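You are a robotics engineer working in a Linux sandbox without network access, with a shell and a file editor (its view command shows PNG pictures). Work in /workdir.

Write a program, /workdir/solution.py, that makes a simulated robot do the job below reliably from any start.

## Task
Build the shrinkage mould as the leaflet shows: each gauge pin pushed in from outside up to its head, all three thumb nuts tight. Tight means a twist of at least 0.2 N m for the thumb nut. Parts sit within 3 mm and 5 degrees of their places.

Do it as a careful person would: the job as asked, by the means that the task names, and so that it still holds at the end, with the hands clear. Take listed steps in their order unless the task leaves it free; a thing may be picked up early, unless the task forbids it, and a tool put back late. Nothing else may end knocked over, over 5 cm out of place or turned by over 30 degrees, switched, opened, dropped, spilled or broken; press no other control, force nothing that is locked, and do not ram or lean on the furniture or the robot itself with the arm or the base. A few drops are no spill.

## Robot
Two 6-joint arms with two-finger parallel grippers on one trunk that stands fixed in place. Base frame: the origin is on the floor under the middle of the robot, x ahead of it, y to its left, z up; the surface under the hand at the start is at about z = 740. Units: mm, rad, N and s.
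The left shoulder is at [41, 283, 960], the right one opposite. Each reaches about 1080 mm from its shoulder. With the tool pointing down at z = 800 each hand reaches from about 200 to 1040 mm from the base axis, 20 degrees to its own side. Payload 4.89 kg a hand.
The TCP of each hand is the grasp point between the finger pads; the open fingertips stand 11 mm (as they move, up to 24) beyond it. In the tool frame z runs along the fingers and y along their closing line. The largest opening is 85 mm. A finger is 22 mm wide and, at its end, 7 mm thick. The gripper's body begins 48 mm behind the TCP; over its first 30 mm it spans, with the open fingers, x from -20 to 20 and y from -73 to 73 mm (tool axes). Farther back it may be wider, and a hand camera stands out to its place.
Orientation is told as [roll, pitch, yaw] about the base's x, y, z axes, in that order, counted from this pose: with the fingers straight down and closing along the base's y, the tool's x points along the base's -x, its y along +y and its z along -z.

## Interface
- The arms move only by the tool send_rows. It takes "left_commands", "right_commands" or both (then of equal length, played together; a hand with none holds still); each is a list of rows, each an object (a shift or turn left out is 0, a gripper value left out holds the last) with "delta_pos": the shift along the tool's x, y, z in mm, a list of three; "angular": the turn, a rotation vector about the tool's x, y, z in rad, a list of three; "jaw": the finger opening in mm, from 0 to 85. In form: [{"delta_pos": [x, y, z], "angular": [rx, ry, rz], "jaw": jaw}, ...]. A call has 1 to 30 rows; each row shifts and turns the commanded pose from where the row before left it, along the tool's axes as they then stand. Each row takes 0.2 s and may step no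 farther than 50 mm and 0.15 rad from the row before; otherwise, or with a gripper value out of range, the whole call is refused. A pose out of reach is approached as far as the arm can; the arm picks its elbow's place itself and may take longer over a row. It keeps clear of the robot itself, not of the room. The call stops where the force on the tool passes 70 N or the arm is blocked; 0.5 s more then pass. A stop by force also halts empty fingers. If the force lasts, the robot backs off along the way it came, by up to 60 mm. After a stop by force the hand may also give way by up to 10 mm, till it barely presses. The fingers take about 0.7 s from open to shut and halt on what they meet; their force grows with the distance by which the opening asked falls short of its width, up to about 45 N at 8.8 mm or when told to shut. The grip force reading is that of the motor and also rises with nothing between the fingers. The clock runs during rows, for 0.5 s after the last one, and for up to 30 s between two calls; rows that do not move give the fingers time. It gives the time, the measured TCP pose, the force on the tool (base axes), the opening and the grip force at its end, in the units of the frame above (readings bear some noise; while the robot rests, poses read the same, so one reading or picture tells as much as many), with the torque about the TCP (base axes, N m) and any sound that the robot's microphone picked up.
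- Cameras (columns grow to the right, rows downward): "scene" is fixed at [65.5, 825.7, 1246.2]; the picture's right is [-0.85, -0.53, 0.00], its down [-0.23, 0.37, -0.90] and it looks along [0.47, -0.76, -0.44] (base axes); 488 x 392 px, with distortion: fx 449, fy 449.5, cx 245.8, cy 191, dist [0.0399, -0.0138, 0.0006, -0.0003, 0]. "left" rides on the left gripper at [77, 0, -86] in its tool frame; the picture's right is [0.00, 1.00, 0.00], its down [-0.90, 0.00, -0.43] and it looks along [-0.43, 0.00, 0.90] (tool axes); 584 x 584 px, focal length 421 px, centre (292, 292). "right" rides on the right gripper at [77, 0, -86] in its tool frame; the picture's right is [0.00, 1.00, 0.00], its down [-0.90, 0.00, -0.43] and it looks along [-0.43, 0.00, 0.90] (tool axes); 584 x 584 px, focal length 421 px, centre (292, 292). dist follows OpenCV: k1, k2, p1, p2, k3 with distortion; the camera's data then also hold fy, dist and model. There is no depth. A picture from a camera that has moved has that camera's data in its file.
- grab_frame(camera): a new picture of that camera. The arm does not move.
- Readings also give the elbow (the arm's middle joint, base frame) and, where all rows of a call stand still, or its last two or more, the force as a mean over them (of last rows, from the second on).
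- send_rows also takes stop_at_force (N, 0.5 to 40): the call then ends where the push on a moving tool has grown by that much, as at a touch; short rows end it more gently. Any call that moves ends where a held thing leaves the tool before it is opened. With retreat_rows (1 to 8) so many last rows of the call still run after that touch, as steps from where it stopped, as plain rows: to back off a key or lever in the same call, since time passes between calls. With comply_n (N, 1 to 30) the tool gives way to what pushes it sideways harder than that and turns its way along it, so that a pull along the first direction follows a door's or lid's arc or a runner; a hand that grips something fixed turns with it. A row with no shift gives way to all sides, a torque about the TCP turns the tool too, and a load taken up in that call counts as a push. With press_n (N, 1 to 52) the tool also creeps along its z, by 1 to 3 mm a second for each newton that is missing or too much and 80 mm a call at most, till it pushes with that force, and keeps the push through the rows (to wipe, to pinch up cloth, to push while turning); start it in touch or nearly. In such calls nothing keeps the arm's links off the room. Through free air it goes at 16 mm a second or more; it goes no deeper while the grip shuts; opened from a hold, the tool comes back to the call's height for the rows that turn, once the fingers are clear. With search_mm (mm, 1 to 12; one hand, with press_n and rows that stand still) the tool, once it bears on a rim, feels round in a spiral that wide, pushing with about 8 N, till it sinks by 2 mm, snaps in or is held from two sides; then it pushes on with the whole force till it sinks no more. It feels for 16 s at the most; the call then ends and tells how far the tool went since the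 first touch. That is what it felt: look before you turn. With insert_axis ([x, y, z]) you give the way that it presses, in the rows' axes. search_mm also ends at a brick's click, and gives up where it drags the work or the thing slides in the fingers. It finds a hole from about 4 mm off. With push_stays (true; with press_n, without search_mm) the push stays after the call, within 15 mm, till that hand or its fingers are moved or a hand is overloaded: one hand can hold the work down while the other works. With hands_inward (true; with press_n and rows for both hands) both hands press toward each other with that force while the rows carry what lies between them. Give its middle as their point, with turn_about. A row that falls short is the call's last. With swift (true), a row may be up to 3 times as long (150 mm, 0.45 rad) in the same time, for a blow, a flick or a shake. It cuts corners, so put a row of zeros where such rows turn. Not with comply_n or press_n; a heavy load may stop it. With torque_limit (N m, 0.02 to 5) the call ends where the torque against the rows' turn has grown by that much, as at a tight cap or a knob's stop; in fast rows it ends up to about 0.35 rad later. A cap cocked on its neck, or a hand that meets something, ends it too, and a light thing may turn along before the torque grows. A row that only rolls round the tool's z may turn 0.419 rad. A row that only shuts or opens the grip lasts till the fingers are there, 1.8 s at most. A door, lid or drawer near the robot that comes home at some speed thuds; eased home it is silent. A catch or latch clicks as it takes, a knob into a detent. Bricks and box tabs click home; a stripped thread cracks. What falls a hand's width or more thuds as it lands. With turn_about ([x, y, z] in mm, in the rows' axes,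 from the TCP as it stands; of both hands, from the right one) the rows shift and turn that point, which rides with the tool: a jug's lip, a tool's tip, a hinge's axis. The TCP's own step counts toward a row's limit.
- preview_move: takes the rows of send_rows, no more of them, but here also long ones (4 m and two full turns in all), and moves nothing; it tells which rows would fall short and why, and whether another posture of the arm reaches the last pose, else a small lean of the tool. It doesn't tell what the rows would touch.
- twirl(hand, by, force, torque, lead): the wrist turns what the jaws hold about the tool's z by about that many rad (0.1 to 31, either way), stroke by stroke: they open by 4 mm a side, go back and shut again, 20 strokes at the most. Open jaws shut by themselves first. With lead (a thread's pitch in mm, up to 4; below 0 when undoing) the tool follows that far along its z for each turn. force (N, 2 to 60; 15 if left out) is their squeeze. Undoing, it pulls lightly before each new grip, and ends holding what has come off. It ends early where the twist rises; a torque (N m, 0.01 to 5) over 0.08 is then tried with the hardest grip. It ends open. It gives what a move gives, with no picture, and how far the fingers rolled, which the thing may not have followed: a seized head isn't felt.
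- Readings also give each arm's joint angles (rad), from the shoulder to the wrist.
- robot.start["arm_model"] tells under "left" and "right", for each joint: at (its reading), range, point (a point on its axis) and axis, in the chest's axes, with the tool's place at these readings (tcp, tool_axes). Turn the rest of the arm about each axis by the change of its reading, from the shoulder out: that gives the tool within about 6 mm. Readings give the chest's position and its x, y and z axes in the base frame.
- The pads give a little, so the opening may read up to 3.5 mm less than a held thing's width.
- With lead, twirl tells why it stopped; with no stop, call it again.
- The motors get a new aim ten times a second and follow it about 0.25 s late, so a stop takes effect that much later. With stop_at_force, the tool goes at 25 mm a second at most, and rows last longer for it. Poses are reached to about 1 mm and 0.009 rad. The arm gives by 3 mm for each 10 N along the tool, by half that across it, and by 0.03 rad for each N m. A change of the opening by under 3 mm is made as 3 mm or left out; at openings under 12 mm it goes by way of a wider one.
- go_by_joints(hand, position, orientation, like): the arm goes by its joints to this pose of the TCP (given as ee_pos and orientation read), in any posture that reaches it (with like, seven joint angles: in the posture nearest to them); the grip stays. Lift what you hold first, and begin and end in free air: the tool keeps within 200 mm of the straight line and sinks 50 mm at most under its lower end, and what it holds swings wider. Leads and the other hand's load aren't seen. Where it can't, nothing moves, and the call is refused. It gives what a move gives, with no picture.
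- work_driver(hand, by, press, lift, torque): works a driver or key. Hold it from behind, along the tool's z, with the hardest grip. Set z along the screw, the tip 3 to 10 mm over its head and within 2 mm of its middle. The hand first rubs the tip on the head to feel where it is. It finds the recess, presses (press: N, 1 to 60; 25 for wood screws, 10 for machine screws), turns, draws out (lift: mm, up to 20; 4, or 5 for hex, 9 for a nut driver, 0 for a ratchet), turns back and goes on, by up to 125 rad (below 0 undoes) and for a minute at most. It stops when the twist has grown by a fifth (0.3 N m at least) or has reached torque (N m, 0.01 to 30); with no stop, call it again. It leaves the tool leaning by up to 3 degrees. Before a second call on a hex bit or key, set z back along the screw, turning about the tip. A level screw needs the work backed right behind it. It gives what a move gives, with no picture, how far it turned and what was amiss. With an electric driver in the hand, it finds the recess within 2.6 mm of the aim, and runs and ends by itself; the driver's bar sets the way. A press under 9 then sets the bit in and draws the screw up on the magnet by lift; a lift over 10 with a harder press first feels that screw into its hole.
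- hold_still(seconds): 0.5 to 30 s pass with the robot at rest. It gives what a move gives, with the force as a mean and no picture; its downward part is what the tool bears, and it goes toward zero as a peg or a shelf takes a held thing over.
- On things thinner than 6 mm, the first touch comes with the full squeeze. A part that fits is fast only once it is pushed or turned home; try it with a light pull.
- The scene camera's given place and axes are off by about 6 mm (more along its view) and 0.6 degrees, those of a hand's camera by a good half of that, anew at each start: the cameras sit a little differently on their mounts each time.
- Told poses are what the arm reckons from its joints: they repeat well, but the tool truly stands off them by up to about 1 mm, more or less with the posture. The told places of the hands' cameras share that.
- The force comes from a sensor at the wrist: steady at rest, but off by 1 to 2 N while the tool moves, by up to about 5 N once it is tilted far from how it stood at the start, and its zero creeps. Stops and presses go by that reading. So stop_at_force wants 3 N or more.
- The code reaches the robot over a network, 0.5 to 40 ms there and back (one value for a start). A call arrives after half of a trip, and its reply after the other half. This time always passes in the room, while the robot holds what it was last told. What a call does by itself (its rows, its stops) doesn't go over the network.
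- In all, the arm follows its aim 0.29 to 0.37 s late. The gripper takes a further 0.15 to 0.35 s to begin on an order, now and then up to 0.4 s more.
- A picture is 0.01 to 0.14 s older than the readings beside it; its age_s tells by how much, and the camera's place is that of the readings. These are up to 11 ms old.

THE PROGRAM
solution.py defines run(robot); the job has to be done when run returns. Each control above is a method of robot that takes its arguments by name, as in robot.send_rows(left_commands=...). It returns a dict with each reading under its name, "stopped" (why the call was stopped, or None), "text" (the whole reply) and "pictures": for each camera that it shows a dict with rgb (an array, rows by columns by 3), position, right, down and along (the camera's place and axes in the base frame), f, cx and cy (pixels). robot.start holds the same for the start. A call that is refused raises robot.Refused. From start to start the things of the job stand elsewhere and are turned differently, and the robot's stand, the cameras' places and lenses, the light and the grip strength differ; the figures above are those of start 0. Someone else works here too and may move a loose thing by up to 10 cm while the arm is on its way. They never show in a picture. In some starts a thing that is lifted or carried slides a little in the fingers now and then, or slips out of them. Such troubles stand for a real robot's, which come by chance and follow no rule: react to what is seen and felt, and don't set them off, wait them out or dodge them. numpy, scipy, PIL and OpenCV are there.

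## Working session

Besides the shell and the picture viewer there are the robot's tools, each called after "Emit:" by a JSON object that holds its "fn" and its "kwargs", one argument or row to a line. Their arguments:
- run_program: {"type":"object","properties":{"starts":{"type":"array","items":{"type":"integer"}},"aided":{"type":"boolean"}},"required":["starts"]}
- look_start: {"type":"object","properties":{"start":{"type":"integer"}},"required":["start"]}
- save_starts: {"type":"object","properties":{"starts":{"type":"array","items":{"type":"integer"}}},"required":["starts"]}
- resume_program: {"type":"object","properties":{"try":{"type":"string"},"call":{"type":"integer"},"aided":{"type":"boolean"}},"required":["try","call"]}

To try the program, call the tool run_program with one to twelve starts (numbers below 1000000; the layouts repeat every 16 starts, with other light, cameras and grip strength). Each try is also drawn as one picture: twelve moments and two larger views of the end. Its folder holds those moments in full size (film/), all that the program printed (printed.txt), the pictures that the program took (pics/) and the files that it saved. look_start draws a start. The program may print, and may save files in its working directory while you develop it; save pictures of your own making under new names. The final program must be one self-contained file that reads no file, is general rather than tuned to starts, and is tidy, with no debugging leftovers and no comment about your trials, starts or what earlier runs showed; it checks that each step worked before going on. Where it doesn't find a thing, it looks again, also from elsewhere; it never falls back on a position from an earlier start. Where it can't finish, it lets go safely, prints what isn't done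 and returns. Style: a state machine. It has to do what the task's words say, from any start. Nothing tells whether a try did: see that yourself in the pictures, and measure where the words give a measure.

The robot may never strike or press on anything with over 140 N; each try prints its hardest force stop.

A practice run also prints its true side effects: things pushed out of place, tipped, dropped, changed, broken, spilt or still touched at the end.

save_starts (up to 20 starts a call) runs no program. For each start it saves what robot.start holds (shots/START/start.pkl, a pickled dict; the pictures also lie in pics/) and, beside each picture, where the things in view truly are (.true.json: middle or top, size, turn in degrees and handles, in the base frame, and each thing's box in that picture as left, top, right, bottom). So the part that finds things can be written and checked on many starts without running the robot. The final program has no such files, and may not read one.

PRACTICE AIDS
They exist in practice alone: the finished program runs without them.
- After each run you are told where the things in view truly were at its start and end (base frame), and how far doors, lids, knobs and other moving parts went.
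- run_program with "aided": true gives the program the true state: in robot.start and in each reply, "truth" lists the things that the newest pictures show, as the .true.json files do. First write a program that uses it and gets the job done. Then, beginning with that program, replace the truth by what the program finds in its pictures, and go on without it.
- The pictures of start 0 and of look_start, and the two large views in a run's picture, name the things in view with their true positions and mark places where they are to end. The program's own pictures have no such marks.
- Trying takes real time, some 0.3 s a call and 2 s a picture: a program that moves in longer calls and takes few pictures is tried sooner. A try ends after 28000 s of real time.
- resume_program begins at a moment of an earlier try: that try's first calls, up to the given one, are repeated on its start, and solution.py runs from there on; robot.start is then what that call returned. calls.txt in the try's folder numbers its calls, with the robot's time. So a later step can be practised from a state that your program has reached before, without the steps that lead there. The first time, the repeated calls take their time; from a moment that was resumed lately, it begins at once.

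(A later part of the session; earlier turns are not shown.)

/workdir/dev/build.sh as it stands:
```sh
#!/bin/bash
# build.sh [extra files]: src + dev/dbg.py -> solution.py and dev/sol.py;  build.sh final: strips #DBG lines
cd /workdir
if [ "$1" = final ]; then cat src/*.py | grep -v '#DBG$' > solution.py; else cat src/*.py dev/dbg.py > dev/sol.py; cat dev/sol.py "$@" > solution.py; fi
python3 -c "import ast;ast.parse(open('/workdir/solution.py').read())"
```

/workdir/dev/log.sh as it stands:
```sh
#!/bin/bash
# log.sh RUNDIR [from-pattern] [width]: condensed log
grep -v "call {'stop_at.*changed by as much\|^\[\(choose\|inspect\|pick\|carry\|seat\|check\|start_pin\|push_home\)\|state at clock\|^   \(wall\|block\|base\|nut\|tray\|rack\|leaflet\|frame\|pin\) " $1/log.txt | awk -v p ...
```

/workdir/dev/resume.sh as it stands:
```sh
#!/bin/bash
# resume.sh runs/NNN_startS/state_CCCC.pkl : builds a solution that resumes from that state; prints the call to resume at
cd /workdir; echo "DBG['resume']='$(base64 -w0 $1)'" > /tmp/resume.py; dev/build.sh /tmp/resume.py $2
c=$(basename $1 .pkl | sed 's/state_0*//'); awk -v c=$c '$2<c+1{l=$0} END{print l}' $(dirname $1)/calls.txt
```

```bash
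cd /workdir; sed -n '/start_nut/,$p' runs/012_start31/log.txt | grep -v "^  fine\|^  back yaw" | sed 's/  */ /g' | cut -c1-190 | head -60;  grep "^  fine\|^  back yaw" runs/012_start31/log.txt | awk '{printf "%s %s %s %s w%s|", substr($1,1,1),$3,$5,$7,$NF} NR%6==0{print ""}'
```

```text
[start_nut]
 call {'stop_at_force': 4} stopped in row 8 (left hand): the force on the tool changed by as much as was asked; the commanded pose now lies on the row's line, as far along as the tool got [-
 rest [ 0.14 0.17 -10.97] [-0.6 -0.6 -2.6]
[x_tighten]
start pos [-0.14 -0.2 23.99] yaw 90.1 lean 0.11 aim-pose [0. 0. 0.] 0.00 F [-0.6 -0.6 -2.6] M 0.010 w 26.9
open pos [ 0.96 -0.1 25.49] yaw 90.1 lean 0.11 aim-pose [0. 0. 0.] 0.00 F [ 0. -0.7 -1.6] M 0.010 w 34.9
back pos [-0.44 -0.4 18.49] yaw -38.1 lean 0.63 aim-pose [0. 0. 0.] 0.00 want-pose [0.37 0.63 1.24] 0.57 F [ 0. -0.5 -1.4] M 0.000 w 34.9
grip pos [-0.14 0. 18.39] yaw -38.1 lean 0.53 aim-pose [-0.3 -0.4 0.1] 0.16 want-pose [0.07 0.23 1.34] 0.48 F [ 2.9 1.9 -1.8] M -0.020 w 26.5
mid pos [-1.04 0.6 18.39] yaw 170.1 lean 0.41 aim-pose [0. 0. 0.] 0.00 want-pose [ 1.21 -0.78 0.81] 0.33 F [-2.9 0.5 -4.1] M 0.020 w 26.0
end pos [-0.54 0.5 17.89] yaw -5.7 lean 0.11 aim-pose [ 0.36 -0.34 0.7 ] 0.30 want-pose [ 0.36 -0.34 0.7 ] 0.30 F [-2.2 1.5 -7.9] M 0.040 w 26.0
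open pos [-0.54 0.6 17.89] yaw -5.9 lean 0.11 aim-pose [ 0.36 -0.44 0.7 ] 0.23 F [ 0.4 -0.9 -1.3] M -0.010 w 34.4
back pos [ 1.46 -0.8 21.39] yaw -37.6 lean 0.31 aim-pose [0. 0. 0.] 0.00 want-pose [-1.53 1.03 -1.66] 0.35 F [ 0.1 -1.1 -1.5] M 0.010 w 34.4
grip pos [ 1.36 -0.9 21.49] yaw -37.7 lean 0.31 aim-pose [ 0.1 0.1 -0.1] 0.11 want-pose [-1.43 1.13 -1.76] 0.26 F [ 0. -1.2 -1.6] M 0.010 w 26.0
mid pos [-2.94 0.8 20.49] yaw 170.0 lean 0.54 aim-pose [0. 0. 0.] 0.00 want-pose [ 3.11 -0.98 -1.29] 0.46 F [-9.4 4.5 2. ] M 0.050 w 26.0
end pos [-0.54 0.5 18.09] yaw -6.0 lean 0.11 aim-pose [ 0.36 -0.34 0.5 ] 0.19 want-pose [ 0.36 -0.34 0.5 ] 0.19 F [-12.3 6.4 0.9] M 0.030 w 26.0
open pos [-0.44 0.6 17.99] yaw -6.1 lean 0.00 aim-pose [ 0.26 -0.44 0.6 ] 0.24 F [ 0.2 -0.7 -1.5] M 0.020 w 34.4
back pos [ 2.96 -1.6 19.39] yaw -37.5 lean 0.80 aim-pose [0. 0. 0.] 0.00 want-pose [-3.03 1.83 0.34] 0.80 F [ 0.9 -0.9 -1. ] M 0.010 w 34.4
grip pos [ 2.56 -2.1 18.99] yaw -37.6 lean 0.71 aim-pose [0.4 0.5 0.4] 0.26 want-pose [-2.63 2.33 0.74] 0.66 F [-1.9 -3.3 -1.9] M 0.010 w 26.0
mid pos [-3.74 1.3 18.59] yaw 170.0 lean 1.05 aim-pose [0. 0. 0.] 0.00 want-pose [ 3.91 -1.48 0.61] 0.94 F [-11.7 2.7 -1.4] M 0.030 w 26.0
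end pos [ 1.26 0.5 18.19] yaw -5.7 lean 0.21 aim-pose [0. 0. 0.] 0.00 want-pose [-1.44 -0.34 0.4 ] 0.23 F [-9.5 5.1 -1.8] M 0.030 w 26.0
open pos [ 1.26 0.6 18.19] yaw -5.7 lean 0.21 aim-pose [ 0. -0.1 0. ] 0.00 F [ 0.4 -0.5 -2.3] M 0.000 w 34.4
back pos [ 2.76 -1.3 20.19] yaw -37.9 lean 0.90 aim-pose [0. 0. 0.] 0.00 want-pose [-2.83 1.53 -0.46] 0.80 F [ 0.6 -0.9 -1.5] M 0.010 w 34.4
grip pos [ 2.66 -1.9 20.79] yaw -38.1 lean 1.04 aim-pose [ 0.1 0.6 -0.6] 0.41 want-pose [-2.73 2.13 -1.06] 0.94 F [ 0.7 -3.4 -1.5] M 0.000 w 26.9
mid pos [-2.64 0.9 20.09] yaw 170.1 lean 0.52 aim-pose [0. 0. 0.] 0.00 want-pose [ 2.81 -1.08 -0.89] 0.40 F [-6.4 2.4 -0.1] M 0.030 w 26.0
end pos [-0.94 0.6 18.39] yaw -5.9 lean 0.31 aim-pose [ 0.76 -0.44 0.2 ] 0.42 want-pose [ 0.76 -0.44 0.2 ] 0.42 F [-12.8 5.1 0.9] M 0.030 w 26.0
open pos [-0.94 0.7 18.49] yaw -6.0 lean 0.21 aim-pose [ 0.76 -0.54 0.1 ] 0.32 F [-0.2 -1.2 -1.6] M 0.010 w 34.4
back pos [ 2.96 -1.9 18.99] yaw -37.9 lean 0.59 aim-pose [0. 0. 0.] 0.00 want-pose [-3.03 2.13 0.74] 0.49 F [ 0.5 -0.9 -1.6] M 0.000 w 34.4
grip pos [ 2.66 -2.2 18.99] yaw -38.0 lean 0.65 aim-pose [0.3 0.3 0. ] 0.20 want-pose [-2.73 2.43 0.74] 0.56 F [ 0.7 -4.7 -0.9] M 0.010 w 26.9
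mid pos [-2.04 1. 18.39] yaw 170.0 lean 0.62 aim-pose [0. 0. 0.] 0.00 want-pose [ 2.21 -1.18 0.81] 0.54 F [-6.1 0. -2.1] M 0.030 w 26.0
end pos [ 0.26 0.5 17.99] yaw -5.8 lean 0.31 aim-pose [-0.44 -0.34 0.6 ] 0.30 want-pose [-0.44 -0.34 0.6 ] 0.30 F [-5. 0.6 -4.7] M 0.030 w 26.0
open pos [ 0.26 0.5 17.99] yaw -5.9 lean 0.37 aim-pose [-0.44 -0.34 0.6 ] 0.31 F [ 0.5 -0.9 -1.7] M 0.010 w 34.4
back pos [ 1.86 -1. 21.19] yaw -37.8 lean 0.60 aim-pose [0. 0. 0.] 0.00 want-pose [-1.93 1.23 -1.46] 0.50 F [ 0.7 -0.3 -1.4] M 0.010 w 34.4
grip pos [ 1.76 -1.2 21.29] yaw -37.8 lean 0.58 aim-pose [ 0.1 0.2 -0.1] 0.06 want-pose [-1.83 1.43 -1.56] 0.48 F [ 0.5 -1.1 -1.4] M 0.040 w 26.5
mid pos [-3.04 1. 20.29] yaw 170.1 lean 0.63 aim-pose [0. 0. 0.] 0.00 want-pose [ 3.21 -1.18 -1.09] 0.52 F [-9.1 3.4 2.2] M 0.030 w 26.0
end pos [ 0.26 0.6 17.79] yaw -6.0 lean 0.17 aim-pose [-0.44 -0.44 0.8 ] 0.30 want-pose [-0.44 -0.44 0.8 ] 0.30 F [-9.9 5.1 -0.6] M 0.020 w 26.0
open pos [ 0.26 0.6 17.79] yaw -6.0 lean 0.17 aim-pose [-0.44 -0.44 0.8 ] 0.30 F [ 0.1 -0.6 -1.4] M 0.000 w 33.6
back pos [ 2.76 -1.6 18.99] yaw -37.8 lean 0.80 aim-pose [0. 0. 0.] 0.00 want-pose [-2.83 1.83 0.74] 0.71 F [ 0.2 -0.9 -1.6] M 0.010 w 33.6
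grip pos [ 2.66 -2. 19.29] yaw -37.7 lean 0.92 aim-pose [ 0.1 0.4 -0.3] 0.38 want-pose [-2.73 2.23 0.44] 0.84 F [ 1. -3.8 -1. ] M -0.010 w 26.9
mid pos [-3.34 1. 19.09] yaw 170.3 lean 0.69 aim-pose [0. 0. 0.] 0.00 want-pose [ 3.51 -1.18 0.11] 0.61 F [-8.2 0.2 -2.1] M 0.020 w 26.0
end pos [ 0.46 0.4 18.69] yaw -6.1 lean 0.11 aim-pose [-0.64 -0.24 -0.1 ] 0.31 want-pose [-0.64 -0.24 -0.1 ] 0.31 F [-10.3 1.8 -1.8] M 0.030 w 26.0
open pos [ 0.36 0.4 18.69] yaw -6.1 lean 0.11 aim-pose [-0.54 -0.24 -0.1 ] 0.31 F [ 0.4 -0.8 -1.8] M 0.000 w 33.6
back pos [ 2.96 -0.6 20.69] yaw -37.9 lean 1.20 aim-pose [0. 0. 0.] 0.00 want-pose [-3.03 0.83 -0.96] 1.10 F [ 0.5 -0.2 -1.6] M 0.010 w 33.6
grip pos [ 2.36 -1.7 20.89] yaw -38.0 lean 1.10 aim-pose [0. 0. 0.] 0.00 want-pose [-2.43 1.93 -1.16] 1.00 F [-2.3 -2.3 0.3] M 0.010 w 26.9
 call {'torque_limit': 0.1} stopped in row 15 (left hand): the torque grew by the amount asked; the commanded pose is now the measured one [ 2. -0.3 -0.6] 26.0
mid pos [-0.84 0.3 20.39] yaw -140.0 lean 0.42 aim-pose [0. 0. 0.] 0.00 want-pose [ 1.01 -0.48 -1.19] 49.89 F [ 2. -0.3 -0.6] M -0.150 w 26.0
open pos [-0.94 0.3 20.39] yaw -139.7 lean 0.42 aim-pose [0.1 0. 0. ] 0.29 F [ 0.8 -0.6 -1.7] M -0.010 w 33.6
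back pos [ 0.06 -0.5 19.09] yaw -37.7 lean 0.26 aim-pose [-0.13 0.73 0.64] 0.42 want-pose [-0.13 0.73 0.64] 0.42 F [ 0.8 -0.9 -2. ] M 0.000 w 33.6
hard pos [ 0.36 -0.2 19.19] yaw -37.7 lean 0.29 aim-pose [-0.43 0.43 0.54] 0.46 F [ 1.8 0.1 -1.8] M -0.020 w 26.9
 call {} stopped in row 1 (left hand): the held thing left the tool; the commanded pose is now the measured one [-1.9 2.4 -0.2] 26.5
twirl 0.25 fingers rolled: 1.047 / strokes: 2 / stopped: the twist at the wrist rose to the torque asked for
twirl 0.3 fingers rolled: 3.002 / strokes: 3
twirl 0.35 fingers rolled: 3.002 / strokes: 4
twirl 0.5 fingers rolled: 3.002 / strokes: 2
f -39.6 0.53 0.080 w26.9|f -41.8 0.52 0.040 w26.9|f -44.1 0.30 0.020 w26.5|f -46.5 0.67 -0.030 w26.5|f -47.6 0.44 -0.030 w26.5|f -49.5 0.49 0.110 w26.0|
f -51.3 0.63 0.130 w26.0|f -54.0 0.31 0.170 w26.0|f -55.8 0.13 0.210 w26.0|f -57.7 0.29 0.220 w26.5|f -59.6 0.30 0.260 w26.5|f -61.8 0.15 0.250 w26.5|
f -63.8 0.09 0.200 w26.5|f -65.9 0.24 0.200 w26.9|f -67.7 0.37 0.180 w26.9|f -70.1 0.27 0.170 w26.9|f -72.0 0.15 0.130 w26.9|f -74.1 0.34 0.100 w26.9|
f -76.0 0.12 0.120 w26.9|f -78.1 0.31 0.060 w26.9|f -80.1 0.30 0.060 w26.9|f -82.1 0.25 0.020 w26.9|f -84.0 0.13 0.030 w26.5|f -85.9 0.29 0.000 w26.5|
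f -88.1 0.35 0.080 w26.0|f -89.6 0.32 0.140 w26.0|f -91.5 0.51 0.230 w26.5|f -94.1 0.32 0.260 w26.5|f -95.8 0.17 0.220 w26.9|f -97.8 0.20 0.190 w26.9|
f -100.1 0.22 0.180 w26.9|f -101.9 0.11 0.170 w26.9|f -103.8 0.20 0.150 w26.9|f -106.4 0.55 0.100 w26.9|f -107.8 0.31 0.110 w26.9|f -109.8 0.27 0.080 w26.9|
f -111.7 0.35 0.070 w26.9|f -113.9 0.42 0.050 w26.9|f -115.8 0.44 -0.040 w26.5|f -117.8 0.34 -0.050 w26.5|f -119.8 0.20 0.110 w26.0|f -121.5 0.43 0.220 w26.0|
f -123.2 0.74 0.280 w26.5|f -126.2 0.35 0.200 w26.5|b -124.2 0.32 0.080 w26.5|b -122.0 0.31 -0.030 w26.0|b -120.2 0.45 -0.210 w26.0|b -118.1 0.57 -0.260 w26.5|
b -115.7 0.22 -0.230 w26.5|b -113.5 0.47 -0.150 w26.5|b -112.2 0.35 -0.170 w26.9|b -109.7 0.27 -0.140 w26.9|b -108.0 0.30 -0.120 w26.9|b -105.9 0.24 -0.100 w26.9|
b -103.7 0.41 -0.100 w26.9|b -101.8 0.43 -0.110 w26.9|b -99.8 0.25 -0.080 w26.9|b -97.9 0.24 -0.040 w26.9|b -95.7 0.24 -0.020 w26.5|b -93.6 0.35 0.080 w26.5|
b -91.5 0.52 0.010 w26.0|b -90.2 0.43 -0.030 w26.0|b -88.1 0.37 -0.140 w26.0|b -86.2 0.42 -0.210 w26.0|b -84.5 0.75 -0.250 w26.5|b -81.8 0.28 -0.150 w26.5|
b -79.5 0.43 -0.120 w26.9|b -77.9 0.31 -0.130 w26.9|b -75.9 0.16 -0.040 w26.9|b -74.0 0.16 -0.100 w26.9|b -72.1 0.30 -0.080 w26.9|b -69.8 0.14 -0.060 w26.9|
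b -68.1 0.42 -0.040 w26.9|b -65.6 0.39 0.000 w26.5|f -67.6 0.37 0.170 w26.9|f -69.8 0.52 0.210 w26.9|f -72.2 0.35 0.140 w26.9|f -74.1 0.27 0.110 w26.9|
f -76.1 0.25 0.070 w26.9|f -78.2 0.42 0.070 w26.9|f -80.2 0.37 0.030 w26.9|f -82.3 0.44 0.000 w26.5|f -83.9 0.31 -0.040 w26.5|f -85.9 0.37 -0.060 w26.0|
f -87.9 0.23 0.020 w26.0|f -89.8 0.24 0.160 w26.0|f -91.4 0.49 0.220 w26.0|f -93.4 0.54 0.250 w26.5|f -95.9 0.21 0.220 w26.5|f -98.2 0.31 0.170 w26.9|
f -99.9 0.11 0.160 w26.9|f -102.0 0.28 0.110 w26.9|f -104.3 0.60 0.100 w26.9|f -105.5 0.41 0.080 w26.9|f -107.7 0.37 0.100 w26.9|f -109.7 0.32 0.020 w26.5|
f -112.1 0.46 0.030 w26.5|f -114.0 0.54 0.010 w26.5|f -115.9 0.26 -0.020 w26.0|f -117.6 0.36 0.060 w26.0|f -119.5 0.51 0.130 w26.0|f -122.0 0.46 0.240 w26.0|
f -124.0 0.24 0.220 w26.5|f -126.0 0.42 0.170 w26.5|f -128.0 0.30 0.120 w26.5|f -129.7 0.26 0.070 w26.5|f -132.0 0.23 0.030 w26.5|f -134.1 0.39 0.030 w26.5|
f -135.9 0.13 0.060 w26.5|f -137.7 0.34 0.080 w26.5|f -139.8 0.31 0.090 w26.5|f -141.8 0.34 0.020 w26.5|f -144.0 0.42 -0.030 w26.5|f -146.2 0.30 -0.110 w26.0|
f -147.7 0.46 -0.050 w26.0|f -149.5 0.40 0.020 w25.6|f -151.8 0.30 0.060 w26.5|f -153.5 0.45 0.240 w26.5|
```

```bash
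cd /workdir
dev/log.sh runs/011_start37 MOVE 170 | grep -v stroke | tail -32; for s in 27 46 42 37; do echo "== $s"; dev/log.sh runs/011_start$s MOVE 200 | grep -B5 -A7 "did not shut on the pin" | grep -v "filled\|recover\|search"; done
```

```text
   filled? ('nut', 0) 0.82 [-0.85  0.28 -0.39] [0.8  0.82 0.11 0.08 0.08]
   filled? ('nut', 2) 0.84 [-1.67 -0.    0.1 ] [0.81 0.84 0.22 0.19 0.29]
   filled? ('pin', 2) 0.69 [-0.65 -0.26 -0.01] [0.68 0.69 0.24 0.22 0.13]
   filled? ('nut', 1) 0.00 [0. 0. 0.] [0. 0. 0. 0. 0.]
[search]
   filled? ('nut', 1) 0.88 [-1.21  0.05 -0.26] [0.87 0.88 0.79 0.36 0.37]
   found nut 0.88 [380.08  72.64 833.43] [-1.  0.  0.] yaw -88 [('nut', 1)]
@d125   MOVE left nut at [380.  72. 833.] -> ('nut', 1) cost 1.1 grip 0.0 open 42 held [ 0.  0. 13.] lean 0/0 cpu 175
@d126   seen 0.70 [-0.14  0.38  0.34] yaw 179.79 rise -87.9 z 93.8
   MOVE left nut at [380.  72. 834.] -> ('nut', 1) cost 0.3 grip 0.0 open 42 held [ 0.  0. 13.] lean 0/0 cpu 176
   width 26.0 [-1.9  0.9  2.3] [-0.09  0.39  0.57]
   taken 0.7 0.40
@d127[tighten]
   call {'torque_limit': 0.1} stopped in row 2 (left hand): the torque grew by the amount asked; the commanded pose is now the measured one [ 0.1 -0.9  1.2] 26.0
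   call {'torque_limit': 0.32} stopped in row 10 (left hand): the torque grew by the amount asked; the commanded pose is now the measured one [ 0.  -0.2  1.3] 26.0
   tight 0.32 after 1.3 turns, clock 2372
   clock 2374
@d128   filled? ('nut', 1) 0.89 [-1.46 -0.49 -0.63] [0.71 0.89 0.26 0.15 0.11]
[review]
   mould 0.70 [-0.01 -0.01  0.07] -0.01
@d129   filled? ('pin', 3) 0.73 [-0.32 -0.66 -0.08] [0.73 0.51 0.21 0.2  0.12]
   filled? ('pin', 4) 0.70 [-0.14 -0.38 -0.07] [0.7  0.4  0.21 0.19 0.15]
   filled? ('pin', 5) 0.76 [-0.8   0.05 -0.02] [0.76 0.35 0.22 0.21 0.13]
   filled? ('pin', 1) 0.72 [-0.33  0.22  0.03] [0.72 0.7  0.26 0.23 0.12]
   filled? ('pin', 0) 0.75 [-1.26  0.3   0.02] [0.74 0.75 0.27 0.2  0.13]
   filled? ('nut', 0) 0.80 [-0.63  0.38 -0.62] [0.79 0.8  0.11 0.07 0.09]
   filled? ('nut', 2) 0.85 [-1.57  0.35 -0.06] [0.85 0.85 0.21 0.17 0.2 ]
   filled? ('pin', 2) 0.70 [-0.59 -0.16  0.09] [0.68 0.7  0.23 0.25 0.16]
   filled? ('nut', 1) 0.00 [0. 0. 0.] [0. 0. 0. 0. 0.]
[finish]
Not done: 1 x nut
clock 2425 cpu 182
== 27
   MOVE right pin at [437. -38. 748.] -> ('pin', 0) cost 6.9 grip 2.0 open 20 held [ 6.5  0.  19.3] lean 0/0 cpu 79
@d048   seen 0.61 [-0.4   0.83 -0.05] yaw 0.61 rise -0.1 z 7.5
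   MOVE right pin at [436. -37. 748.] -> ('pin', 0) cost 6.2 grip 2.0 open 20 held [ 6.5  0.  19.3] lean 0/0 cpu 79
   width 0.0 [ 0.8  0.1 -0.6] [ 0.08  0.09 -0.32]
pick: the fingers did not shut on the pin
TROUBLE right [437.39 -30.49 766.45] 20.0 639.8
   not seen again pin [436.19 -36.99 747.5 ] 0.00 False
   found pin 0.74 [426.64  17.53 747.72] [ 0.05 -0.    1.  ] yaw -107 []
@d049   MOVE right pin at [427.  18. 748.] -> ('pin', 5) cost 2.7 grip 0.0 open 29 held [ 6.5  0.  19.3] lean 0/0 cpu 84
@d050   seen 0.65 [ 0.25  0.77 -0.57] yaw 0.26 rise 1.7 z 6.9
== 46
   MOVE left pin at [599.  -6. 748.] -> ('pin', 1) cost 2.7 grip 0.0 open 29 held [-6.5  0.  19.3] lean 0/0 cpu 85
@d045   seen 0.77 [ 0.52 -0.79  0.34] yaw -1.29 rise 0.8 z 7.8
   MOVE left pin at [599.  -7. 748.] -> ('pin', 1) cost 2.6 grip 0.0 open 29 held [-6.5  0.  19.3] lean 0/0 cpu 85
   width 0.0 [-1.3 -0.5  0.9] [-0.43  0.07  0.24]
pick: the fingers did not shut on the pin
TROUBLE left [599.8  -13.57 767.  ] 28.8 697.9
   not seen again pin [599.44  -7.18 747.5 ] 0.00 False
   found pin 0.59 [633.75 -47.65 748.16] [ 0.03 -0.    1.  ] yaw 93 []
@d046   MOVE left pin at [634. -48. 748.] -> ('pin', 1) cost 2.9 grip 0.0 open 29 held [-6.5  0.  19.3] lean 0/0 cpu 89
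@d047   seen 0.72 [-0.25 -0.08 -0.28] yaw -2.37 rise 1.7 z 7.2
== 42
   MOVE right pin at [ 596. -642.  748.] -> ('pin', 3) cost 5.1 grip 0.0 open 29 held [ 6.5  0.  19.3] lean 0/0 cpu 163
@d065   seen 0.65 [-0.37 -0.24 -0.44] yaw -0.31 rise 1.2 z 7.1
   MOVE right pin at [ 596. -643.  748.] -> ('pin', 3) cost 4.0 grip 0.0 open 29 held [ 6.5  0.  19.3] lean 0/0 cpu 164
   width 0.0 [0.5 0.3 0.4] [-0.28 -0.05  0.03]
pick: the fingers did not shut on the pin
TROUBLE right [ 590.53 -646.92  766.8 ] 28.9 960.0
   not seen again pin [ 595.7  -642.59  747.5 ] 0.00 False
   found pin 0.77 [ 653.42 -598.26  748.39] [-0.  0.  1.] yaw 42 []
@d066   MOVE right pin at [ 653. -598.  748.] -> ('pin', 3) cost 4.9 grip 0.0 open 29 held [ 6.5  0.  19.3] lean 0/0 cpu 167
@d067   seen 0.66 [-0.67 -0.05  0.46] yaw -1.38 rise -0.7 z 8.0
== 37
   MOVE left pin at [615. 450. 748.] -> ('pin', 2) cost 4.1 grip 0.0 open 29 held [-6.5  0.  19.3] lean 0/0 cpu 90
@d051   seen 0.75 [ 1.12 -1.91 -3.21] yaw 0.04 rise -4.2 z 4.3
   MOVE left pin at [616. 448. 748.] -> [675.  80. 748.] cost 0.7 grip 0.0 open 29 held [-6.5  0.  19.3] lean 4/0 cpu 91
   width 0.0 [-0.3 -0.1  1.4] [-0.29 -1.05  0.18]
pick: the fingers did not shut on the pin
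TROUBLE left [614.87 451.79 767.5 ] 28.9 706.6
   not seen again pin [615.52 447.81 747.67] 0.00 False
   found pin 0.68 [678.17 516.55 747.8 ] [ 0.04 -0.    1.  ] yaw -70 []
@d052   MOVE left pin at [678. 517. 748.] -> ('pin', 2) cost 4.2 grip 0.0 open 29 held [ 6.5  0.  19.3] lean 0/0 cpu 97
@d053   seen 0.58 [0.2  0.48 0.11] yaw 0.12 rise 2.4 z 7.6
```

```bash
cd /workdir && for s in 27 28; do echo "== $s"; dev/log.sh runs/011_start$s MOVE 200 | grep -B13 -A16 "does not go down" | grep -v "filled\|recover\|search"; done; echo == 32; dev/log.sh runs/011_start32 MOVE 200 | head -60 | grep -v "recover\|search"
```

```text
== 27
   MOVE right block at [ 534. -116.  761.] -> ('block', 1) cost 1.6 grip 0.0 open 34 held [ 0.   0.  18.4] lean 0/0 cpu 59
@d017   seen 0.84 [-0.05 -0.08  0.57] yaw 0.38 rise 0.0 z 21.2
   MOVE right block at [ 534. -116.  761.] -> ('block', 1) cost 0.9 grip 0.0 open 34 held [ 0.   0.  18.4] lean 0/0 cpu 59
   width 18.0 [ 0.7  1.3 -0.1] [-0.38 -0.2   0.3 ]
   in hand 0.74 [ 0.    0.02 -0.34] [-0.04 -1.19  0.06]
@d018   mould 0.72 [-0.41  0.09  0.02] -0.00
   rest [-0.07 -0.12 -1.63] [-2.6  0.6  4.9]
   in hand 0.49 [ 2.8  -0.23 -2.87] [-0.04  0.65 -0.07]
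@d019   rest [ 2.52  0.11 -4.4 ] [-2.6  0.6  4.9]
   rest [ 3.16  0.91 -4.14] [1.2 0.4 0.7]
   in hand 0.50 [-0.14  0.1   0.04] [0.02 0.65 0.02]
@d020   rest [ 3.08  0.74 -4.27] [1.2 0.4 0.7]
seat: the block does not go down
TROUBLE right [588.23 -22.66 795.78] 18.0 339.0
   MOVE right block at [586. -23. 850.] -> [585. -95. 760.] cost 0.3 grip 0.0 open 34 held [ 2.8 -0.2 15.5] lean 1/1 cpu 66
   in hand 0.58 [-1.45  0.11  1.22] [ 0.09 -0.23  0.02]
@d021[put_down]
   rest [ 0.05 -0.22 -3.12] [ 1.2  0.5 -2.3]
@d022   MOVE right block at [585. -95. 760.] -> ('block', 1) cost 1.0 grip 0.0 open 34 held [ 0.   0.  18.4] lean 0/0 cpu 69
@d023   seen 0.83 [1.75 0.24 0.81] yaw -0.12 rise 0.1 z 20.8
   MOVE right block at [587. -95. 761.] -> ('block', 1) cost 0.6 grip 0.0 open 34 held [ 0.   0.  18.4] lean 0/0 cpu 69
   width 18.0 [ 0.4  0.2 -0.4] [-0.52 -0.25 -0.25]
   in hand 0.73 [-0.47 -0.   -0.85] [ 0.02 -0.9   0.05]
@d024   mould 0.73 [0.27 0.06 0.04] 0.07
   rest [ 0.55  0.89 -0.89] [-4.8  0.9  5.5]
   clock 402
== 28
   MOVE left block at [550. -31. 760.] -> ('block', 0) cost 1.7 grip 0.0 open 34 held [ 0.   0.  18.4] lean 0/0 cpu 115
@d019   seen 0.81 [-0.02 -0.03  0.74] yaw 0.01 rise 0.1 z 21.2
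   MOVE left block at [550. -31. 761.] -> ('block', 0) cost 0.9 grip 0.0 open 34 held [ 0.   0.  18.4] lean 0/0 cpu 115
   width 18.0 [0.1 0.2 0.9] [ 0.79 -0.41 -0.12]
   in hand 0.69 [ 0.68 -0.08  0.14] [-0.03 -0.59 -0.04]
@d020   mould 0.72 [-0.05 -0.25 -0.01] -0.11
   rest [-0.15 -0.1  -1.65] [-1.5  1.   4.4]
   in hand 0.43 [ 5.29  0.28 -4.14] [ 0.06 -1.45  0.01]
@d021   rest [ 5.09 -0.78 -5.59] [-1.5  1.   4.4]
   rest [ 5.97 -0.91 -5.41] [-0.3  0.2  1.3]
   in hand 0.49 [ 3.02 -0.27 -3.01] [-0.01  6.53 -0.06]
@d022   rest [ 9.07 -0.43 -8.21] [-0.3  0.2  1.3]
seat: the block does not go down
TROUBLE left [675.07  39.73 795.49] 18.0 415.2
   MOVE left block at [667.  39. 852.] -> [560. -20. 760.] cost 0.4 grip 0.0 open 34 held [ 8.3  0.  11.3] lean 1/5 cpu 122
   in hand 0.69 [-7.52 -0.08  7.05] [-0.03 -4.14 -0.05]
@d023[put_down]
   rest [ 0.41 -0.1  -1.15] [-0.1  0.1 -1.1]
@d024   MOVE left block at [560. -20. 760.] -> ('block', 0) cost 1.9 grip 0.0 open 34 held [ 0.   0.  18.4] lean 0/0 cpu 127
@d025   seen 0.82 [ 0.1  -0.17 -0.  ] yaw -0.25 rise -0.2 z 20.0
   MOVE left block at [560. -20. 760.] -> ('block', 0) cost 1.0 grip 0.0 open 34 held [ 0.   0.  18.4] lean 0/0 cpu 127
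   width 18.0 [-0.6  0.2  2.8] [0.1  0.02 0.71]
   in hand 0.66 [ 0.3  -0.08 -0.09] [ 0.07  0.05 -0.06]
@d026   mould 0.70 [-0.37  0.27  0.05] 0.11
   rest [-0.61 -0.1  -0.98] [-0.4  0.5  2.8]
   clock 491
== 32
   MOVE right wall at [ 698. -302.  767.] -> ('wall', 0) cost 1.5 grip 0.0 open 26 held [ 0.   0.  17.5] lean 0/0 cpu 54
@d001   seen 0.91 [0.06 1.02 0.78] yaw 0.15 rise -0.1 z 27.5
   MOVE right wall at [ 698. -301.  767.] -> ('wall', 0) cost 0.3 grip 0.0 open 26 held [ 0.   0.  17.5] lean 0/0 cpu 55
   width 9.9 [-0.1  0.   1.1] [ 0.13 -0.04 -0.11]
   in hand 0.86 [ 0.29  0.17 -0.56] [0.06 0.09 0.22]
@d002   mould 0.62 [-0.36  0.11  0.03] -0.11
   rest [-0.49 -0.05  0.4 ] [-0.9  0.  -0.1]
   clock 194
@d003   filled? ('wall', 0) 0.90 [-0.15  0.04 -0.  ] [0.9  0.69 0.54 0.39 0.25]
   MOVE right wall at [ 659. -309.  768.] -> ('wall', 1) cost 1.3 grip 0.0 open 26 held [ 0.   0.  17.5] lean 0/0 cpu 55
@d004   seen 0.88 [0.23 0.63 1.08] yaw -0.07 rise -0.2 z 28.9
   MOVE right wall at [ 660. -308.  769.] -> ('wall', 1) cost 0.3 grip 0.0 open 26 held [ 0.   0.  17.5] lean 0/0 cpu 56
   width 9.9 [-0.2 -0.3  1.3] [-0.15  0.17  0.44]
   in hand 0.86 [-0.06  0.3   0.51] [0.11 0.42 0.19]
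@d005   mould 0.63 [ 0.41  0.41 -0.01] 0.02
   rest [-0.05  0.26 -0.98] [-2.2 -1.2  3.5]
   clock 227
@d006   filled? ('wall', 1) 0.91 [-0.28 -0.02  0.  ] [0.91 0.71 0.58 0.42 0.26]
   MOVE right wall at [ 575. -310.  768.] -> ('wall', 2) cost 1.2 grip 0.0 open 26 held [ 0.   0.  17.5] lean 0/0 cpu 57
   not seen again wall [ 575.87 -309.49  765.86] 0.14 True
@d007inspect: the wall is not where it was
TROUBLE right [ 575.38 -310.78  854.69] 85.3 234.3
   filled? ('wall', 2) 0.11 [ 0.   -0.03  0.  ] [0.11 0.05 0.05 0.1  0.04]
   filled? ('wall', 3) 0.06 [ 0.    0.01 -0.  ] [0.06 0.06 0.06 0.05 0.06]
      fallen? wall 0.53 0.61 [ 601.07 -313.51  762.69] [-0.   1.  -0.1] -1.0
      fallen? wall 0.52 0.63 [ 602.44 -314.47  759.25] [-0.    0.97  0.26] -1.5
      fallen? wall 0.50 0.60 [ 597.5  -313.42  767.01] [-0.01  0.97 -0.24] 0.6
      fallen? wall 0.50 0.58 [ 600.92 -313.44  763.92] [-0.02  1.   -0.1 ] -1.0
      fallen? wall 0.49 0.55 [ 601.14 -313.36  749.16] [-0.    1.   -0.07] -4.0
      fallen? wall 0.48 0.47 [ 602.19 -313.35  754.83] [ 0.    0.98 -0.2 ] -2.2
      fallen? wall 0.48 0.60 [ 601.07 -313.43  762.68] [0.  1.  0.1] -0.9
      fallen? wall 0.47 0.55 [ 601.15 -313.32  749.09] [0.   1.   0.07] -4.0
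      fallen? wall 0.47 0.52 [ 595.77 -313.51  772.11] [ 0.    1.   -0.01] 6.9
      fallen? wall 0.46 0.46 [ 601.56 -313.29  748.21] [0.   0.99 0.15] -4.0
      fallen? wall 0.45 0.55 [ 601.12 -313.3   748.96] [-0.    1.   -0.08] -4.0
      fallen? wall 0.45 0.53 [ 595.72 -313.46  772.35] [-0.01  1.    0.  ] 6.8
   found wall 0.63 [ 602.44 -314.47  759.25] [-0.    0.97  0.26] yaw 90 []
@d008   MOVE right wall at [ 846. -344.  761.] -> ('wall', 2) cost 1.1 grip 0.0 open 26 held [ 0.   0.  17.5] lean 0/0 cpu 65
@d009   seen 0.89 [ 1.14  0.9  -1.12] yaw -0.01 rise 0.5 z 19.6
   MOVE right wall at [ 848. -343.  760.] -> ('wall', 2) cost 1.9 grip 0.0 open 26 held [ 0.   0.  17.5] lean 1/0 cpu 65
   width 9.9 [-0.3  0.1  0.2] [ 0.16 -0.28  0.07]
   in hand 0.83 [-0.53  0.19  0.14] [0.08 0.63 0.18]
@d010   mould 0.61 [ 0.44  0.11 -0.01] -0.18
   rest [ 0.25  0.33 -0.85] [ 0.3 -0.1 -4.5]
   clock 303
@d011   filled? ('wall', 2) 0.92 [-0.31  0.25  0.  ] [0.92 0.74 0.59 0.41 0.3 ]
   MOVE right wall at [ 602. -314.  759.] -> [704.  14. 871.] cost 6.2 grip 4.5 open 56 held [-24.    0.   20.2] lean 15/45 cpu 66
@d012   seen 0.85 [-0.88  0.68  3.72] yaw 0.02 rise 0.3 z 23.0
   MOVE right wall at [ 602. -314.  763.] -> [760. -70. 755.] cost 17.6 grip 14.6 open 49 held [0.  0.  8.8] lean 0/0 cpu 68
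   width 38.7 [-2.2 -0.2  0.9] [-0.08 -0.46  0.06]
[put_down]
   rest [-1.14  1.38  0.04] [ 0.3 -0.1 -4.4]
   found wall 0.58 [763.45 -70.65 745.72] [0.01 0.9  0.44] yaw 90 []
@d013   MOVE right wall at [763. -71. 754.] -> [ 810. -170.  754.] cost 19.0 grip 16.4 open 50 held [ 0.   0.  13.7] lean 0/0 cpu 71
   not seen again wall [764.51 -71.51 749.85] 0.46 False
@d014inspect: the wall is not where it was
TROUBLE right [762.61 -70.67 854.46] 84.8 360.2
```

```bash
cd /workdir && dev/log.sh runs/011_start32 MOVE 200 | sed -n '61,125p' | grep -v "recover\|search" | awk '/fallen\?/{n++; if(n>4) next} !/fallen\?/{n=0} {print}'; sed -n '/^def find_fallen/,/^def [a-z_]*(.*$/p' src/50_finding.py | head -90
```

```text
   filled? ('wall', 3) 0.00 [0. 0. 0.] [0. 0. 0. 0. 0.]
      fallen? wall 0.76 0.90 [763.91 -70.79 744.84] [-0.  1.  0.] -0.5
      fallen? wall 0.67 0.89 [763.9  -70.79 744.89] [ 0.  1. -0.] -0.5
      fallen? wall 0.64 0.89 [763.88 -70.79 744.95] [0. 1. 0.] -0.4
      fallen? wall 0.58 0.89 [763.88 -70.8  744.95] [0. 1. 0.] -0.5
   found wall 0.90 [763.91 -70.79 744.84] [-0.  1.  0.] yaw 90 []
@d015   MOVE right wall at [764. -71. 745.] -> [704.  14. 871.] cost 5.9 grip 4.5 open 56 held [-24.    0.   20.2] lean 0/45 cpu 79
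@d016   seen 0.87 [ 0.22 -0.17  0.56] yaw 0.00 rise 0.1 z 5.4
   MOVE right wall at [764. -71. 745.] -> [704.  14. 871.] cost 5.2 grip 4.5 open 56 held [-24.    0.   20.2] lean 0/45 cpu 80
pick: the fingers met something on their way to the wall
TROUBLE right [764.53 -47.75 809.87] 55.9 402.6
   not seen again wall [761.88 -71.56 744.4 ] 0.19 False
   filled? ('wall', 3) 0.00 [0. 0. 0.] [0. 0. 0. 0. 0.]
      fallen? wall 0.77 0.90 [ 802.09 -125.43  744.34] [-0.    1.    0.01] -1.0
      fallen? wall 0.69 0.90 [ 802.1  -125.43  744.33] [-0.    1.    0.01] -1.0
      fallen? wall 0.64 0.90 [ 802.08 -125.42  744.37] [ 0.    1.   -0.01] -0.9
      fallen? wall 0.61 0.66 [ 797.5  -122.62  752.73] [ 0.01  1.   -0.04] 6.0
   found wall 0.90 [ 802.08 -125.4   744.37] [ 0.    1.   -0.01] yaw -90 []
@d017   MOVE right wall at [ 802. -125.  745.] -> [704.  14. 871.] cost 5.9 grip 4.5 open 56 held [-24.    0.   20.2] lean 1/45 cpu 88
@d018   seen 0.80 [ 0.5   0.09 -1.27] yaw 0.05 rise -0.1 z 3.6
   MOVE right wall at [ 803. -125.  745.] -> [704.  14. 871.] cost 5.2 grip 4.5 open 56 held [-24.    0.   20.2] lean 1/45 cpu 89
   width 40.0 [1.  0.6 0.7] [-0.27  0.04 -0.17]
   in hand 0.94 [-0.78  0.14 -0.77] [-0.    0.2   0.09]
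@d019[hand_over]
   handed 0.80 [ 0.07 -0.94  0.47] 0.1854257146379536
@d020   width 9.9 [-2.5 -0.3  1.1] [ 0.49 -0.01 -0.04]
   MOVE left wall at [704.  13. 870.] -> ('wall', 3) cost 0.1 grip 0.0 open 30 held [24.   0.  17.5] lean 44/0 cpu 89
   in hand 0.88 [-0.2  -0.26 -0.18] [-0.09  0.22 -0.08]
@d021   mould 0.65 [ 0.23 -0.49 -0.05] 0.22
   rest [ 0.02 -0.67  0.35] [2.5 0.6 0.6]
   clock 491
@d022   filled? ('wall', 3) 0.90 [ 0.31 -0.33 -0.  ] [0.9  0.7  0.57 0.44 0.32]
   MOVE left block at [688.  69. 760.] -> ('block', 0) cost 1.7 grip 0.0 open 34 held [ 0.   0.  18.4] lean 0/0 cpu 90
@d023   seen 0.84 [ 0.88  0.36 -0.49] yaw -0.94 rise -0.2 z 19.0
   MOVE left block at [689.  69. 760.] -> ('block', 0) cost 1.0 grip 0.0 open 34 held [ 0.   0.  18.4] lean 0/0 cpu 90
   width 17.9 [ 0.3 -0.3  0.4] [-0.01  0.28 -0.12]
   in hand 0.71 [ 0.24 -0.32 -0.73] [-0.08 -0.6  -0.04]
@d024   mould 0.69 [-0.93 -0.23 -0.01] -0.02
   rest [0.11 0.3  0.39] [ 0.1 -0.3 -0.4]
   clock 527
@d025   filled? ('block', 0) 0.83 [-0.16 -0.19 -0.  ] [0.83 0.46 0.26 0.22 0.17]
   MOVE left block at [ 482. -212.  760.] -> ('block', 5) cost 1.9 grip 0.0 open 34 held [ 0.   0.  18.4] lean 0/0 cpu 91
@d026   seen 0.84 [ 0.76 -0.17 -0.81] yaw 0.17 rise 0.3 z 19.3
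   MOVE left block at [ 482. -212.  760.] -> ('block', 5) cost 1.3 grip 0.0 open 34 held [ 0.   0.  18.4] lean 0/0 cpu 91
   width 17.9 [ 0.4 -0.7  0.3] [0.36 0.24 0.41]
   in hand 0.73 [-0.06 -0.3   1.73] [-0.09 -0.76  0.05]
@d027   mould 0.67 [0.27 0.59 0.01] 0.22
   rest [-0.62  0.46 -0.99] [-0.3  0.3  4.7]
   clock 563
@d028   filled? ('block', 5) 0.73 [-0.24  0.13  0.01] [0.73 0.42 0.24 0.21 0.17]
   MOVE right block at [ 650. -487.  760.] -> ('block', 2) cost 3.2 grip 0.0 open 34 held [ 0.   0.  18.4] lean 0/0 cpu 92
@d029   seen 0.82 [ 1.72  1.06 -0.29] yaw -0.60 rise 0.2 z 19.2
   MOVE right block at [ 652. -486.  760.] -> ('block', 2) cost 2.5 grip 0.0 open 34 held [ 0.   0.  18.4] lean 0/0 cpu 92
   width 17.9 [0.8 0.4 1.4] [ 0.27 -0.14 -0.09]
   in hand 0.66 [ 0.48  0.32 -0.66] [ 0.03 -0.19  0.13]
def find_fallen(kind, views, area, known):
    """A wall or end block in any pose, found by the edges that the known things leave unexplained."""
    half, dice = SHAPES[kind].solids[0].half, np.random.default_rng(len(views))
    edges = [e for e in (StrayEdges(view, known, area) for view in views) if len(e.seeds) > 20]
    if not edges:
        return []

    def match(places, axes, blur):
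        sums = np.zeros((2, len(places)))
        for stray in edges:
            shown = stray.view.within(stray.view.project(places), -half.max() / 2)
            sums[:, shown] += stray.match(places[shown], axes[shown], half, blur)
        return sums[0] / (sums[1] + 200)

    starts = [e.guesses(half, 12000, dice) for e in edges]
    scores = np.concatenate([match(*start, 3.0) for start in starts])
    places, axes = (np.concatenate(column) for column in zip(*starts))
    for count, blur in ((600, 3.0), (400, 2.5), (250, 2.0), (150, 1.5), (100, 1.2), (100, 1.0)):
        best = np.argsort(-scores)[:count]
        spread = blur * dice.choice([0.3, 1.0], (count, 24, 1)) * (np.arange(24) > 0)[:, None]
        shifts = dice.normal(size=(count, 24, 3)) * spread * np.maximum(half / 25, 1)
        turns = dice.normal(size=(count, 24, 3)) * spread / np.linalg.norm(half * (1 - np.eye(3)), axis=1)
        places = (places[best, None] + shifts @ axes[best].transpose(0, 2, 1)).reshape(-1, 3)
        axes = np.repeat(axes[best], 24, 0) @ Rotation.from_rotvec(turns.reshape(-1, 3)).as_matrix()
        scores = match(places, axes, blur)
        best = scores.reshape(count, 24).argmax(1) + 24 * np.arange(count)
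        places, axes, scores = places[best], axes[best], scores[best]
    blockers, things = bodies_of(known), []
    for thing in distinct([Thing(kind, pose(p, a), s) for p, a, s in zip(places, axes, scores)], 3, 0.15)[:12]:
        near = facing(views, thing.T)
        fit = with_holes_placed(refit(thing, near, blockers, tumbled=True), near)
        points = carry(fit.T, fit.shape.skin)
        dbg('      fallen?', kind, '%.2f %.2f' % (thing.score, fit.score), fit.place, fit.T[2, :3], '%.1f' % min(blockers.clearance(points, 9), points[:, 2].min() - BENCH))  #DBG
        if -4 < min(blockers.clearance(points, 9), points[:, 2].min() - BENCH) < 4:
            things.append(fit)
    return distinct(things, 17, 0.52)


def brassy(view):
```

View /workdir/runs/011_start32/d014_inspect.jpg

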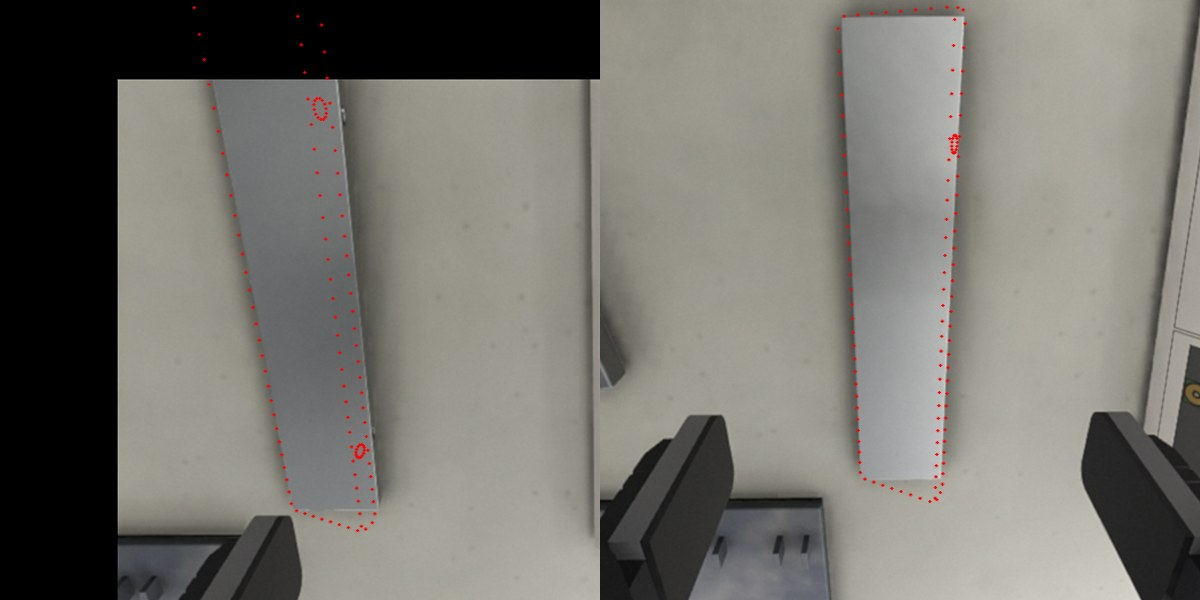

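```bash
cd /workdir && dev/log.sh runs/011_start46 MOVE 200 | grep -B9 -A12 "can't be set in\|block is not seen\|met something\|pin is not where" | grep -v "recover\|search\|filled.* 0\.[0-3]" | awk '/fallen\?/{n++; if(n>3) next} !/fallen\?/{n=0} {print}' | cut -c1-170
```

```text
   rest [-0.35 -0.14  0.36] [-1.3 -2.5  1.4]
   clock 386
   MOVE right block at [ 787. -380.  760.] -> ('block', 0) cost 5.5 grip 0.0 open 34 held [ 0.   0.  18.4] lean 0/0 cpu 66
@d021   seen 0.88 [0.35 0.29 0.55] yaw -0.33 rise -0.1 z 20.1
   MOVE right block at [ 787. -380.  760.] -> ('block', 0) cost 4.7 grip 0.0 open 34 held [ 0.   0.  18.4] lean 0/0 cpu 66
   width 18.0 [0.4 0.6 0.1] [ 0.27  0.01 -0.35]
   in hand 0.75 [0.27 0.21 3.36] [-0.01 -0.25  0.06]
@d022   mould 0.70 [ 0.1   0.08 -0.01] 0.10
carry: the block can't be set in as it now sits in the fingers
TROUBLE right [844.96  27.62 868.53] 18.0 407.4
   MOVE right block at [845.  28. 850.] -> [860. -70. 760.] cost 0.9 grip 0.0 open 34 held [ 0.3  0.2 21.8] lean 0/0 cpu 67
   in hand 0.77 [ 0.01 -0.04  0.03] [ 0.   -0.92 -0.  ]
@d023[put_down]
   rest [-0.55  0.26 -0.99] [ 0.9  1.  -1. ]
   found block 0.80 [1007.78 -182.22  758.38] [ 0. -0.  1.] yaw 41 []
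@d024   MOVE right block at [860. -70. 760.] -> ('block', 0) cost 3.8 grip 0.0 open 34 held [ 0.   0.  18.4] lean 0/0 cpu 71
@d025   seen 0.83 [ 1.12 -0.04 -0.36] yaw 0.15 rise -0.3 z 19.6
   MOVE right block at [861. -70. 760.] -> ('block', 0) cost 3.6 grip 0.0 open 34 held [ 0.   0.  18.4] lean 0/0 cpu 71
   width 18.0 [1.4 0.1 0.9] [ 0.03  0.32 -0.3 ]
--
   MOVE right block at [ 646. -333.  760.] -> ('block', 5) cost 7.0 grip 3.0 open 34 held [ 0.   0.  18.4] lean 15/15 cpu 72
@d028   seen 0.83 [0.37 0.26 0.58] yaw -0.20 rise 0.2 z 20.1
   MOVE right block at [ 646. -332.  760.] -> ('block', 5) cost 6.1 grip 3.0 open 34 held [ 0.   0.  18.4] lean 15/15 cpu 72
   width 18.0 [ 0.9 -0.1 -0.7] [-0.14 -0.33  0.34]
   in hand 0.73 [-0.11  0.13  0.03] [ 0.03 -0.49  0.05]
@d029   mould 0.66 [-0.71 -0.61 -0.03] 0.11
   rest [-0.67 -0.42 -0.5 ] [-0.3 -1.3  4.8]
   clock 503
check: the block is not seen in its place
TROUBLE right [729.05 198.16 853.25] 25.6 503.1
   found block 0.77 [733.64 199.06 775.94] [0. 0. 1.] yaw -176 [('block', 5)]
@d031   MOVE right block at [ 660. -446.  760.] -> ('block', 4) cost 9.2 grip 3.0 open 34 held [ 0.   0.  18.4] lean 15/15 cpu 77
@d032   seen 0.83 [0.91 0.2  0.23] yaw 0.22 rise -0.0 z 19.8
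   MOVE right block at [ 661. -446.  760.] -> ('block', 4) cost 8.5 grip 3.0 open 34 held [ 0.   0.  18.4] lean 15/15 cpu 78
   width 18.0 [ 1.5 -0.8  0.5] [ 0.99 -0.37  0.11]
--
@d059   mould 0.53 [-0.05  0.71  0.03] -0.23
   brass 0.3 0.40
@d060   rest [-2.7  38.71  0.57] [ 1.1  0.2 -0.1]
   rest [-0.41 -1.11 -0.14] [ 0.2 -6.1  0.5]
   clock 828
   MOVE left pin at [539. 460. 755.] -> [550. 155. 748.] cost 7.5 grip 5.7 open 23 held [-13.    0.   19.3] lean 10/0 cpu 98
@d062   seen 0.55 [-0.58  0.3  -1.24] yaw -1.00 rise -10.5 z 13.4
   MOVE left pin at [538. 460. 753.] -> [550. 155. 748.] cost 7.4 grip 4.7 open 23 held [-6.5 -0.  19.3] lean 22/0 cpu 99
pick: the fingers met something on their way to the pin
TROUBLE left [515.39 463.17 815.3 ] 23.6 849.6
@d063   MOVE left pin at [525. 405. 748.] -> [550. 155. 748.] cost 8.5 grip 7.0 open 62 held [-6.5 16.5 16.3] lean 0/0 cpu 105
@d064   seen 0.64 [ 0.03 -0.41 -0.  ] yaw 0.89 rise 1.0 z 7.5
   MOVE left pin at [525. 405. 748.] -> [550. 155. 748.] cost 8.1 grip 7.0 open 62 held [-6.5 16.5 16.3] lean 0/0 cpu 107
   width 48.0 [-1.7  0.3  0.6] [-0.03  0.03  0.31]
   taken 0.3 0.22
@d065   brass -0.7 0.38
@d066[put_down]
   rest [-0.45  0.66 -0.91] [-1.6 -0.5  1.5]
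   MOVE left pin at [550. 155. 748.] -> ('pin', 4) cost 3.0 grip 0.0 open 29 held [-6.5  0.  19.3] lean 0/0 cpu 107
--
@d069   mould 0.67 [ 0.52 -0.01 -0.02] 0.33
   brass -0.3 0.37
@d070   rest [  2.24 -38.61   0.06] [-1.2 -0.4  0.5]
   rest [-0.49  0.01 -0.13] [-4.8  8.9  1.8]
   clock 943
   MOVE left pin at [538. 460. 753.] -> [550. 155. 748.] cost 7.9 grip 4.7 open 23 held [-6.5 -0.  19.3] lean 22/0 cpu 109
@d072   seen 0.45 [ 0.48 -1.34 -2.78] yaw -0.17 rise -5.6 z 10.7
   MOVE left pin at [538. 459. 751.] -> [550. 155. 748.] cost 11.3 grip 6.8 open 23 held [-6.5  0.  21. ] lean 21/0 cpu 111
pick: the fingers met something on their way to the pin
TROUBLE left [515.25 463.11 813.05] 23.2 955.7
@d073   MOVE left pin at [538. 459. 751.] -> [551. 150. 748.] cost 13.7 grip 10.0 open 29 held [13.   0.  22.5] lean 6/0 cpu 115
@d074   seen 0.41 [-0.1   0.45  0.1 ] yaw -0.45 rise -7.2 z 10.8
   MOVE left pin at [538. 459. 751.] -> [551. 150. 748.] cost 13.0 grip 10.0 open 29 held [13.   0.  22.5] lean 7/0 cpu 117
   width 16.4 [-1.2 -0.6  2.6] [0.24 0.45 0.16]
   taken -2.1 0.11
@d075   brass -1.3 0.05
@d076[put_down]
   rest [-0.39  0.5   3.67] [-1.9 -0.7  1.3]
   MOVE left pin at [551. 150. 748.] -> ('pin', 3) cost 3.0 grip 0.0 open 29 held [ 6.5  0.  19.3] lean 0/0 cpu 117
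   not seen again pin [551.6  150.78 750.62] 0.14 False
@d077inspect: the pin is not where it was
TROUBLE left [545.71 146.77 853.34] 85.2 1021.0
   found pin 0.69 [553.67 152.51 748.46] [-0.01  0.    1.  ] yaw -57 []
@d078   MOVE left pin at [554. 153. 748.] -> ('pin', 3) cost 3.1 grip 0.0 open 29 held [-6.5  0.  19.3] lean 0/0 cpu 121
@d079   seen 0.75 [ 1.25 -0.49 -1.78] yaw 2.99 rise -4.1 z 5.7
   MOVE left pin at [555. 152. 748.] -> ('pin', 3) cost 2.8 grip 0.0 open 29 held [-6.5  0.  19.3] lean 0/0 cpu 121
   width 15.6 [-1.5 -0.9  1.2] [-0.09  0.59 -0.31]
   taken 0.1 0.33
@d080   brass -0.6 0.37
@d081   mould 0.65 [-0.17 -0.25  0.  ] 0.02
   brass -0.4 0.35
```

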